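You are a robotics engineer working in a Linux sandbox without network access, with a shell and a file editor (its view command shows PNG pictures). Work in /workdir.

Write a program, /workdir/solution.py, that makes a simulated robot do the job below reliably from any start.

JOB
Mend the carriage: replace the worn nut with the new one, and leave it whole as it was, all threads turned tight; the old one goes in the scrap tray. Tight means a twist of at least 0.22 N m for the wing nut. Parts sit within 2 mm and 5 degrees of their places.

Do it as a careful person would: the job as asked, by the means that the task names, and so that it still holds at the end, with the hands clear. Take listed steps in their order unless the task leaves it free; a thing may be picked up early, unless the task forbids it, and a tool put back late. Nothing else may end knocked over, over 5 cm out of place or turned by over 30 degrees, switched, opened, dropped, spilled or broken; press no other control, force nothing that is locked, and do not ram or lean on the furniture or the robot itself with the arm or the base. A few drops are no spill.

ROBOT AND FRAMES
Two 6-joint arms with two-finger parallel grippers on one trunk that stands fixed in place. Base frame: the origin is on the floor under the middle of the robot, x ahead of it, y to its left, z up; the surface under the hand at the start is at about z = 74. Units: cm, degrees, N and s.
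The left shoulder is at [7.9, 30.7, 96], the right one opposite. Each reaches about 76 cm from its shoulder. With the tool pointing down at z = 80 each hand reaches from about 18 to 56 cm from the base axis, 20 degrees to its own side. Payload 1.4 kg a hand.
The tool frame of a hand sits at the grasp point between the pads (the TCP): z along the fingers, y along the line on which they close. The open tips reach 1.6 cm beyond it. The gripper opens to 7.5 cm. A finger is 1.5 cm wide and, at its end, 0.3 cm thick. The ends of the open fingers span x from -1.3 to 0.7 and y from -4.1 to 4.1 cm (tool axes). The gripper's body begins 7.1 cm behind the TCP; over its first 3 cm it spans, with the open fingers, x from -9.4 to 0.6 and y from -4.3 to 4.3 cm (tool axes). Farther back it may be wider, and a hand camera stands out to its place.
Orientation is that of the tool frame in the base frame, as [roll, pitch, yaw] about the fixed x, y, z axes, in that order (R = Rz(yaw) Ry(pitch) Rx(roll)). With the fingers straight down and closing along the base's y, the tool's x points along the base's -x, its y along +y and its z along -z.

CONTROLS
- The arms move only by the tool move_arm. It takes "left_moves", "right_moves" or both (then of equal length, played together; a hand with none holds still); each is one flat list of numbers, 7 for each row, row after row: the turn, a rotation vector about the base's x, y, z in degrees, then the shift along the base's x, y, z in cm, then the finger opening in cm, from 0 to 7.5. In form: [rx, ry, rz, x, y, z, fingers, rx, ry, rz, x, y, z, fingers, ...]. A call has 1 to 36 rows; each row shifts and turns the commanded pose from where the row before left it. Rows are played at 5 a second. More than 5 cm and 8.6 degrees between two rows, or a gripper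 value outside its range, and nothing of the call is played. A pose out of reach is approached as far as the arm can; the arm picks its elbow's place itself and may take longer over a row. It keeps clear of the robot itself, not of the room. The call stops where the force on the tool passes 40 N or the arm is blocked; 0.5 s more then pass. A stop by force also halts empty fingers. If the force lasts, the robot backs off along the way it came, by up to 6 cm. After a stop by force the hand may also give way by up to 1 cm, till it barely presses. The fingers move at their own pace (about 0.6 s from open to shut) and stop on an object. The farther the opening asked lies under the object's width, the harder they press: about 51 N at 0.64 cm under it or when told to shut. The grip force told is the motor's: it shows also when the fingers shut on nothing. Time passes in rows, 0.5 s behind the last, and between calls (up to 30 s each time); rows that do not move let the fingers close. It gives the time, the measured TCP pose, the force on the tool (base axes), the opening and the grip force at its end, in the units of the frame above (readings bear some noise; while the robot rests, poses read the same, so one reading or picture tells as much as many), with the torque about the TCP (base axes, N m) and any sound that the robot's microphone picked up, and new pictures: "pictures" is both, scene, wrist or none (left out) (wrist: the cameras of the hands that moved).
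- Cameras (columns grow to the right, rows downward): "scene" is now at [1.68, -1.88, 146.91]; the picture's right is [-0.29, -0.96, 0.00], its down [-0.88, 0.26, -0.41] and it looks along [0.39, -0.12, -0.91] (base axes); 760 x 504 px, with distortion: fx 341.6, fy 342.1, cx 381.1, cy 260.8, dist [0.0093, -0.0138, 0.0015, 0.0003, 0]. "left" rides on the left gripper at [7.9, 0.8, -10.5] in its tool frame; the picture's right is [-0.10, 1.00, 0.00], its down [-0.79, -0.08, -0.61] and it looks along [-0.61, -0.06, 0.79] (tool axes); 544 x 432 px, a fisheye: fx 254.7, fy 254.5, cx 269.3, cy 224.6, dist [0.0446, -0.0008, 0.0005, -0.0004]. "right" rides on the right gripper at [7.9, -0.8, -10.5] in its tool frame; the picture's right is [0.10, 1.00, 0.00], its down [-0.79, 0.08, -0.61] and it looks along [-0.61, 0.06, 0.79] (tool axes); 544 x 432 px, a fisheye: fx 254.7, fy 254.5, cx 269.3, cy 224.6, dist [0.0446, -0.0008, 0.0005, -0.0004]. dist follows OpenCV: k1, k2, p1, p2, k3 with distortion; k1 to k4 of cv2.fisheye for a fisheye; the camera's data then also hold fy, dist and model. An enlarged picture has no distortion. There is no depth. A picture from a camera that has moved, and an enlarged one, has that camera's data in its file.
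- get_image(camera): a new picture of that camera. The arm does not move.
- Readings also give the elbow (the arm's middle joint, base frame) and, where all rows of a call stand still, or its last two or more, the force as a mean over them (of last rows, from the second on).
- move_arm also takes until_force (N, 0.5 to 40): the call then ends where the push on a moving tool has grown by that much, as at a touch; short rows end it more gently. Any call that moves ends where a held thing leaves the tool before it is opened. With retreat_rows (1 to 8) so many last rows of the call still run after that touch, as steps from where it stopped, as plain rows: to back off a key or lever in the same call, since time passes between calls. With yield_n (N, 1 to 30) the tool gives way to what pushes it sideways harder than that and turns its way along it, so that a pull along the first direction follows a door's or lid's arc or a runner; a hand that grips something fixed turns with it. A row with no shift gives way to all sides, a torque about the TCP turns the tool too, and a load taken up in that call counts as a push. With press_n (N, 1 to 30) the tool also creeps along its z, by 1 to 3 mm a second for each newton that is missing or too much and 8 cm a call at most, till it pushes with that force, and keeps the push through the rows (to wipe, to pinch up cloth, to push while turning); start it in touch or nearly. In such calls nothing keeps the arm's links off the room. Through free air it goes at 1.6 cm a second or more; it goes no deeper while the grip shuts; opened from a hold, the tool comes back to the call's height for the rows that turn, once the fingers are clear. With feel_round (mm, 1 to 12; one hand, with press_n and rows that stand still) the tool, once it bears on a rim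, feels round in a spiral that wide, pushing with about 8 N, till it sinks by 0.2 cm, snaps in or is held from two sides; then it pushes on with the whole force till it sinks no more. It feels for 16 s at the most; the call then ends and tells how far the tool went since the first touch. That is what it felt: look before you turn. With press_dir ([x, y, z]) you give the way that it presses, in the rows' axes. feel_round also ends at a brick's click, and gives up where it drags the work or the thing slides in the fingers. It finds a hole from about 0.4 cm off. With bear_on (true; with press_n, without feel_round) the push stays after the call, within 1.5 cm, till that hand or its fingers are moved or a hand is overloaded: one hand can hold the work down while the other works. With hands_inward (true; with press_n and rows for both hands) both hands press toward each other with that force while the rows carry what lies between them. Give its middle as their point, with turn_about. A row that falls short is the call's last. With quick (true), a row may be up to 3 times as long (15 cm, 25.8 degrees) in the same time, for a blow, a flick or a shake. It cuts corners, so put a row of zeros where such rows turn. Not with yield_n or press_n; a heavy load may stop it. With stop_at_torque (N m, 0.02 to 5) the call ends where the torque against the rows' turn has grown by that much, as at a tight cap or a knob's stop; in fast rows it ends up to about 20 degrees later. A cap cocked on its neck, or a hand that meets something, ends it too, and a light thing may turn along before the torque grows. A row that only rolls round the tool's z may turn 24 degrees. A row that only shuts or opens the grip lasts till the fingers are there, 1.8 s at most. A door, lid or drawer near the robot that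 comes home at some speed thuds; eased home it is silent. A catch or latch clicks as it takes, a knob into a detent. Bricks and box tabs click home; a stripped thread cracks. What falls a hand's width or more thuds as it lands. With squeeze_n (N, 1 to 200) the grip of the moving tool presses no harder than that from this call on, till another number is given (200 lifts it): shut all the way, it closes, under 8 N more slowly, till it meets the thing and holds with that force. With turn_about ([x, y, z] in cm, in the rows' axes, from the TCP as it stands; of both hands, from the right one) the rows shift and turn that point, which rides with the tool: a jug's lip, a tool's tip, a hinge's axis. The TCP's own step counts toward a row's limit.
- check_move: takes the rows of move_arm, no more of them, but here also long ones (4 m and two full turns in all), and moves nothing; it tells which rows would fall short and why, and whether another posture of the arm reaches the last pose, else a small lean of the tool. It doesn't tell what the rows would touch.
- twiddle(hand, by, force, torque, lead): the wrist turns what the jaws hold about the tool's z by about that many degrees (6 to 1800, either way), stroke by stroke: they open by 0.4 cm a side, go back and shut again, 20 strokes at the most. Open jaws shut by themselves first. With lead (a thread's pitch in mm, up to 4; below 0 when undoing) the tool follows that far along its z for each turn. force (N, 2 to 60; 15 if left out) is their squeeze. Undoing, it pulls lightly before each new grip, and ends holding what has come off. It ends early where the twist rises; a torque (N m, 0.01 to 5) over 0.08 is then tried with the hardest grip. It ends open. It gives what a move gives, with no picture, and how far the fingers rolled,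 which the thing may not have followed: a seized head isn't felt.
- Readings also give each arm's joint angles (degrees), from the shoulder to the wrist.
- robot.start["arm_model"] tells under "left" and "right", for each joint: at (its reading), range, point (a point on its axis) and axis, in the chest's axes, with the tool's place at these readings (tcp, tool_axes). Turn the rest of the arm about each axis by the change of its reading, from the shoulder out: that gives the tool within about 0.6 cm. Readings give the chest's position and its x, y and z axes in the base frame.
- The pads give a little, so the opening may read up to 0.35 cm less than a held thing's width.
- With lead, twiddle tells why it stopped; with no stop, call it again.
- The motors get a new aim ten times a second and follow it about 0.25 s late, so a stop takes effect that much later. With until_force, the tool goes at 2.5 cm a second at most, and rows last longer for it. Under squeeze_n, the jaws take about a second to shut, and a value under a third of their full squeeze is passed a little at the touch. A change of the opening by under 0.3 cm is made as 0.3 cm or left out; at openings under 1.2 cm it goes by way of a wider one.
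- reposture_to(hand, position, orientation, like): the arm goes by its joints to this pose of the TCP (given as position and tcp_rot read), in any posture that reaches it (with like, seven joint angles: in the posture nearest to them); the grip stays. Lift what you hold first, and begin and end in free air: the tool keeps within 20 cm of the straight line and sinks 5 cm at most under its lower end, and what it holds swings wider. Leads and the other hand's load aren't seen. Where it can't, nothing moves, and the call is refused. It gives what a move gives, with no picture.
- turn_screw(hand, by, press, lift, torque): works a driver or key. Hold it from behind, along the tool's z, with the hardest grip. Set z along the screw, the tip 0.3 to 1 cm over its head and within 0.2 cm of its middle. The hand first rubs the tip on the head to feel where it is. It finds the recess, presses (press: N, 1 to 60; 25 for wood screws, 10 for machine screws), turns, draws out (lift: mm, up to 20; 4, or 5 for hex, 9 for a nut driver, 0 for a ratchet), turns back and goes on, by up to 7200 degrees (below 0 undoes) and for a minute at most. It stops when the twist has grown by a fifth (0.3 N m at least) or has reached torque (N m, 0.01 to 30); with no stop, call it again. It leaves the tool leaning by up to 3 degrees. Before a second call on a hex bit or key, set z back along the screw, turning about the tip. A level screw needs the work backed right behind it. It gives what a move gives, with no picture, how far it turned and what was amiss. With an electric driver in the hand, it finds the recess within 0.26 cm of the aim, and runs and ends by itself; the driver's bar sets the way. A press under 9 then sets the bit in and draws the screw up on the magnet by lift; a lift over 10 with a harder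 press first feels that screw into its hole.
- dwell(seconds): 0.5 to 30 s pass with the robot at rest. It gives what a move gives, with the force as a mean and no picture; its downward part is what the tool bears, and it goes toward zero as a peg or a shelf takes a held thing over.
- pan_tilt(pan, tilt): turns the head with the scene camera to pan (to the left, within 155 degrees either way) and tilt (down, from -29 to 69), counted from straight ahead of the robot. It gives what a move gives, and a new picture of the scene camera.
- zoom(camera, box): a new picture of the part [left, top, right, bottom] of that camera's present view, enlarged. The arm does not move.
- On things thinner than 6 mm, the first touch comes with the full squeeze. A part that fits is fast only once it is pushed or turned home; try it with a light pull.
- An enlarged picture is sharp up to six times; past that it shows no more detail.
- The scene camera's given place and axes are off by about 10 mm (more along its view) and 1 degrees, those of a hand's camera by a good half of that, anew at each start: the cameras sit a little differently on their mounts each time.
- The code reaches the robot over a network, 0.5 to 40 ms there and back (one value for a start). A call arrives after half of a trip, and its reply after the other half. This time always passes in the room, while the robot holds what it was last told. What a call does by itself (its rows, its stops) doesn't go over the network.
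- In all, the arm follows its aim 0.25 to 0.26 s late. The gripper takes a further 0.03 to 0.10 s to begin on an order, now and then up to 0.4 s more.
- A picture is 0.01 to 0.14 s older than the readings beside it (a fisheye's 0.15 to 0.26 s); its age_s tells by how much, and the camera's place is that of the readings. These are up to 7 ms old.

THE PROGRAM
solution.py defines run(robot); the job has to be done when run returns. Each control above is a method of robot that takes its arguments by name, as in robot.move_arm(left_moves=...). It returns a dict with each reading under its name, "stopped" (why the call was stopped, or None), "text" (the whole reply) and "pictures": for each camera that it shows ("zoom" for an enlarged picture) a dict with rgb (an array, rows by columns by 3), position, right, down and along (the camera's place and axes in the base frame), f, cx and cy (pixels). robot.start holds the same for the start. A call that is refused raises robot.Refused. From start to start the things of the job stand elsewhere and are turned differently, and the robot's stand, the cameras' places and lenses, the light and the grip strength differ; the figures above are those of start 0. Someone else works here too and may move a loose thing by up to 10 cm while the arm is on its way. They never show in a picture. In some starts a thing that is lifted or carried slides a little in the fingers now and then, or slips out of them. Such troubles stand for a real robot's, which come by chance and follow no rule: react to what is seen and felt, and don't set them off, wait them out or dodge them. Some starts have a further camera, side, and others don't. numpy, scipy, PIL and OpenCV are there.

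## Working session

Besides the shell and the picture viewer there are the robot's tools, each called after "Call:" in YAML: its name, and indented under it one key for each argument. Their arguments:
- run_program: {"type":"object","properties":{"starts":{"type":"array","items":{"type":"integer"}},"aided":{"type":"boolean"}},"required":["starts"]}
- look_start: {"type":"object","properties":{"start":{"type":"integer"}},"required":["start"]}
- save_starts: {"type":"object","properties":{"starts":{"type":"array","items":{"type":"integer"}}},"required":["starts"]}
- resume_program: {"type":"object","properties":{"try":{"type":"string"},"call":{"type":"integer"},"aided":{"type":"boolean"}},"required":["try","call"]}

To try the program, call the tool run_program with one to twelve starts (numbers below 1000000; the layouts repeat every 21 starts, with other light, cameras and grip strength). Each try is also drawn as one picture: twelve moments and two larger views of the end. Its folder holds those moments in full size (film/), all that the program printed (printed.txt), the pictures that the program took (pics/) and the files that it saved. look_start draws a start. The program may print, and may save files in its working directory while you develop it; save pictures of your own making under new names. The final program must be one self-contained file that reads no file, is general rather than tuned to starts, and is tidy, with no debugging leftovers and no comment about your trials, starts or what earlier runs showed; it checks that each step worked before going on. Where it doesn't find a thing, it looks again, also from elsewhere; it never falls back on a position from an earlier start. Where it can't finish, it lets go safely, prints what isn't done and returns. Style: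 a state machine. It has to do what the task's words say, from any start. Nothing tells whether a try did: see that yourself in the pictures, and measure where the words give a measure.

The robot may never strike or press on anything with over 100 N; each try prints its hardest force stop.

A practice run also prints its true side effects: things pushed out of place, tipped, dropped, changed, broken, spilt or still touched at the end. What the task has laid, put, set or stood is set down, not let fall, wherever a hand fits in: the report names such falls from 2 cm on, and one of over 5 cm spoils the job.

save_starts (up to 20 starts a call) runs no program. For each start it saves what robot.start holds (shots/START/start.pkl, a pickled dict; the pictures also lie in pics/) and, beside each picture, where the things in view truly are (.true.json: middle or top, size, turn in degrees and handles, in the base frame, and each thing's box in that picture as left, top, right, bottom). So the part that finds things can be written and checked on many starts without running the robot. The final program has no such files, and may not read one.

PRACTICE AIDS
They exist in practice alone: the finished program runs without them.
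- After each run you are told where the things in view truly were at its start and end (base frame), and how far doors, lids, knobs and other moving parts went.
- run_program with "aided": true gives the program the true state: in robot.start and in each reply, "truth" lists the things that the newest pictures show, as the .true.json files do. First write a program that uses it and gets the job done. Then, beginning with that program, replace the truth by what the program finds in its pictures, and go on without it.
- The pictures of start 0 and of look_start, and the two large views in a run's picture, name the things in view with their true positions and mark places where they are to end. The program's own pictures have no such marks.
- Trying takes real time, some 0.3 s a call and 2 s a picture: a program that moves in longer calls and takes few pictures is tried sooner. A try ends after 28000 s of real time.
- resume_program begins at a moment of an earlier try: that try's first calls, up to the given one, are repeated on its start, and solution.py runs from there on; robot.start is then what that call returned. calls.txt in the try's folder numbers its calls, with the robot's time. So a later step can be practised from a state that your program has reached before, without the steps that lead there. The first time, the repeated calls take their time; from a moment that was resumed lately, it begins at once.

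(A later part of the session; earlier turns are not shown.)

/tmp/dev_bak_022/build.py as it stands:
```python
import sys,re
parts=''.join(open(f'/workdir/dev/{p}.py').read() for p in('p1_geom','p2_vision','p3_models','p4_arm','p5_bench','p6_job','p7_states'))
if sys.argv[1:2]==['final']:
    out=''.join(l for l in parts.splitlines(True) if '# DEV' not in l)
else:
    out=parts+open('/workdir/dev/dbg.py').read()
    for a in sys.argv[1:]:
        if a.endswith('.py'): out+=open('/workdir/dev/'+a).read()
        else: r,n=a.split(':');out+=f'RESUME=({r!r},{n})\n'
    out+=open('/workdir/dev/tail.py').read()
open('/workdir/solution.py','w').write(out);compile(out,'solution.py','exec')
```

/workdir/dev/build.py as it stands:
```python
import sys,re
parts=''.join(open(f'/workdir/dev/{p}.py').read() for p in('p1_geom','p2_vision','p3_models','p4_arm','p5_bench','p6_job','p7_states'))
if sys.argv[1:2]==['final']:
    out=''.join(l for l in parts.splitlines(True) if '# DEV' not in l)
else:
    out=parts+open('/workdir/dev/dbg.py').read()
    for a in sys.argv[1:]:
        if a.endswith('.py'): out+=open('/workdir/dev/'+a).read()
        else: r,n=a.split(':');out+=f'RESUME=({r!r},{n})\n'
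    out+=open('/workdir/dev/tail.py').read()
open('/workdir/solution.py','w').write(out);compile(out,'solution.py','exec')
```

Call:
save_starts:
  starts: [559]

```text
shots/559: start.pkl, pics/000_scene.true.json, pics/000_right.true.json, pics/000_left.true.json
```

Call:
resume_program:
  try: "081_start559"
  call: 917

```text
start 559: the program ran to its end; ended at 1418 s after 73 calls; force stops 0; side effects: none; picture: runs/085_start559/film.png
truly, at the start (base frame, cm): new nut middle [58.5, 35.0, 76.0], turned -6.0 degrees; keeper plate middle [48.5, 2.0, 78.4], turned -90.0 degrees; wing nut middle [48.5, 8.4, 79.9], turned -90.0 degrees; wing nut middle [48.5, -4.4, 79.9], turned -90.0 degrees; worn nut middle [48.5, 2.0, 79.2], turned -90.0 degrees; scrap tray top [51.0, -34.0, 74.4], turned -93.0 degrees; scrap tray middle [51.0, -34.0, 75.4], turned -93.0 degrees
truly, at the end (base frame, cm): new nut middle [48.5, 1.9, 79.2], turned -90.0 degrees; keeper plate middle [48.5, 1.9, 78.4], turned -90.0 degrees; wing nut middle [48.5, 8.4, 79.9], turned -47.0 degrees; wing nut middle [48.5, -4.4, 79.9], turned -167.0 degrees; worn nut middle [51.6, -34.0, 76.4], turned -138.0 degrees; scrap tray top [51.0, -34.0, 74.4], turned -93.0 degrees; scrap tray middle [51.0, -34.0, 75.4], turned -93.0 degrees
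RECHECK tips hand 5 nut 0.4 20 62
RECHECK tips hand 5 nut 0.4 39 45
```

```bash
cd /workdir/dev; python3 build.py final; cmp bak/075/solution.py ../solution.py && echo "same as bak/075"; for d in ../runs/075_start* ../runs/076_start* ../runs/077_start* ../runs/078_start* ../runs/081_start*; do cmp -s $d/solution.py ../solution.py && echo same || echo "DIFF $d"; done | sort | uniq -c; wc -l ../solution.py; grep -nE "open\(|pickle|truth|DEV|imwrite|np\.save|np\.load" ../solution.py; grep -nE "^(import|from) " ../solution.py; tail -25 ../solution.py
```

```text
same as bak/075
     60 same
1976 ../solution.py
7:import copy
8:from dataclasses import dataclass, replace
9:from functools import partial
10:from itertools import product
12:import cv2
13:import numpy as np
14:from scipy.ndimage import gaussian_filter1d, maximum_filter1d
15:from scipy.spatial import ConvexHull
            try:
                step(arm)
            except Exception as trouble:
                print(f'give_up: {trouble}')
        print('Not done:', ', '.join(STEPS[STEPS.index(state):]).replace('_', ' '))


STEPS = ['find_carriage', 'calibrate_arms', 'survey_table', 'take_off_wing_nuts', 'take_off_plate', 'scrap_worn_nut',
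         'seat_new_nut', 'put_on_plate', 'put_on_wing_nuts', 'check_scrap_tray', 'clear_hands']
MOST_SETBACKS = 12


def run(robot):
    job, state, setbacks, shaken = Job(robot), STEPS[0], 0, False
    while state != 'done' and setbacks < MOST_SETBACKS:
        try:
            if shaken:
                job.recover()
                shaken = False
            state = getattr(job, state)()
        except Exception as trouble:    # a refused call or a failed fit is a setback like any other
            print(f'{state}: {trouble}')
            setbacks, shaken = setbacks + 1, True
    if state != 'done':
        job.give_up(state)
```

View /workdir/runs/085_start559/film.png

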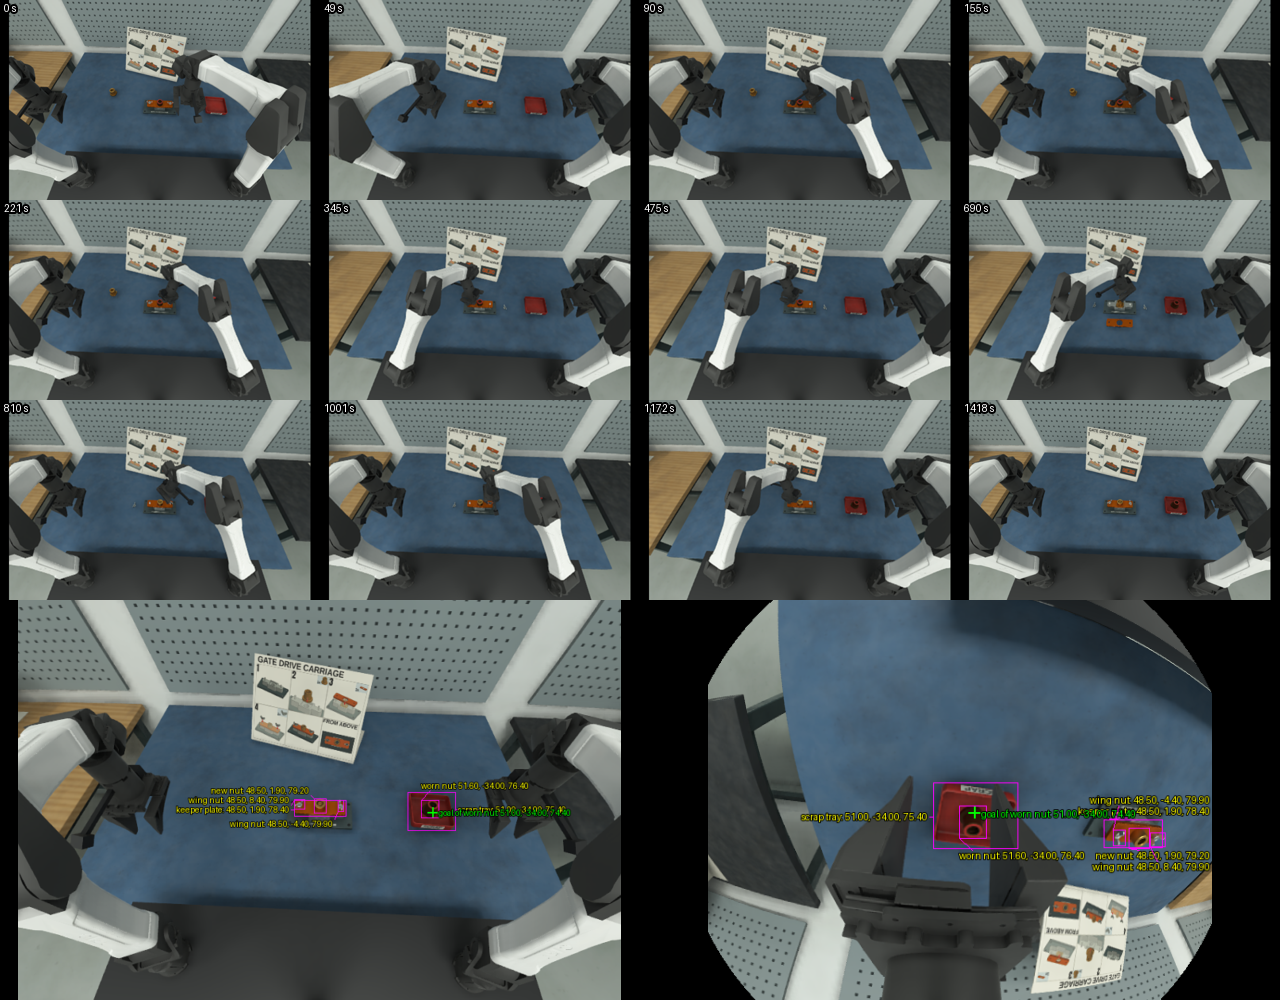

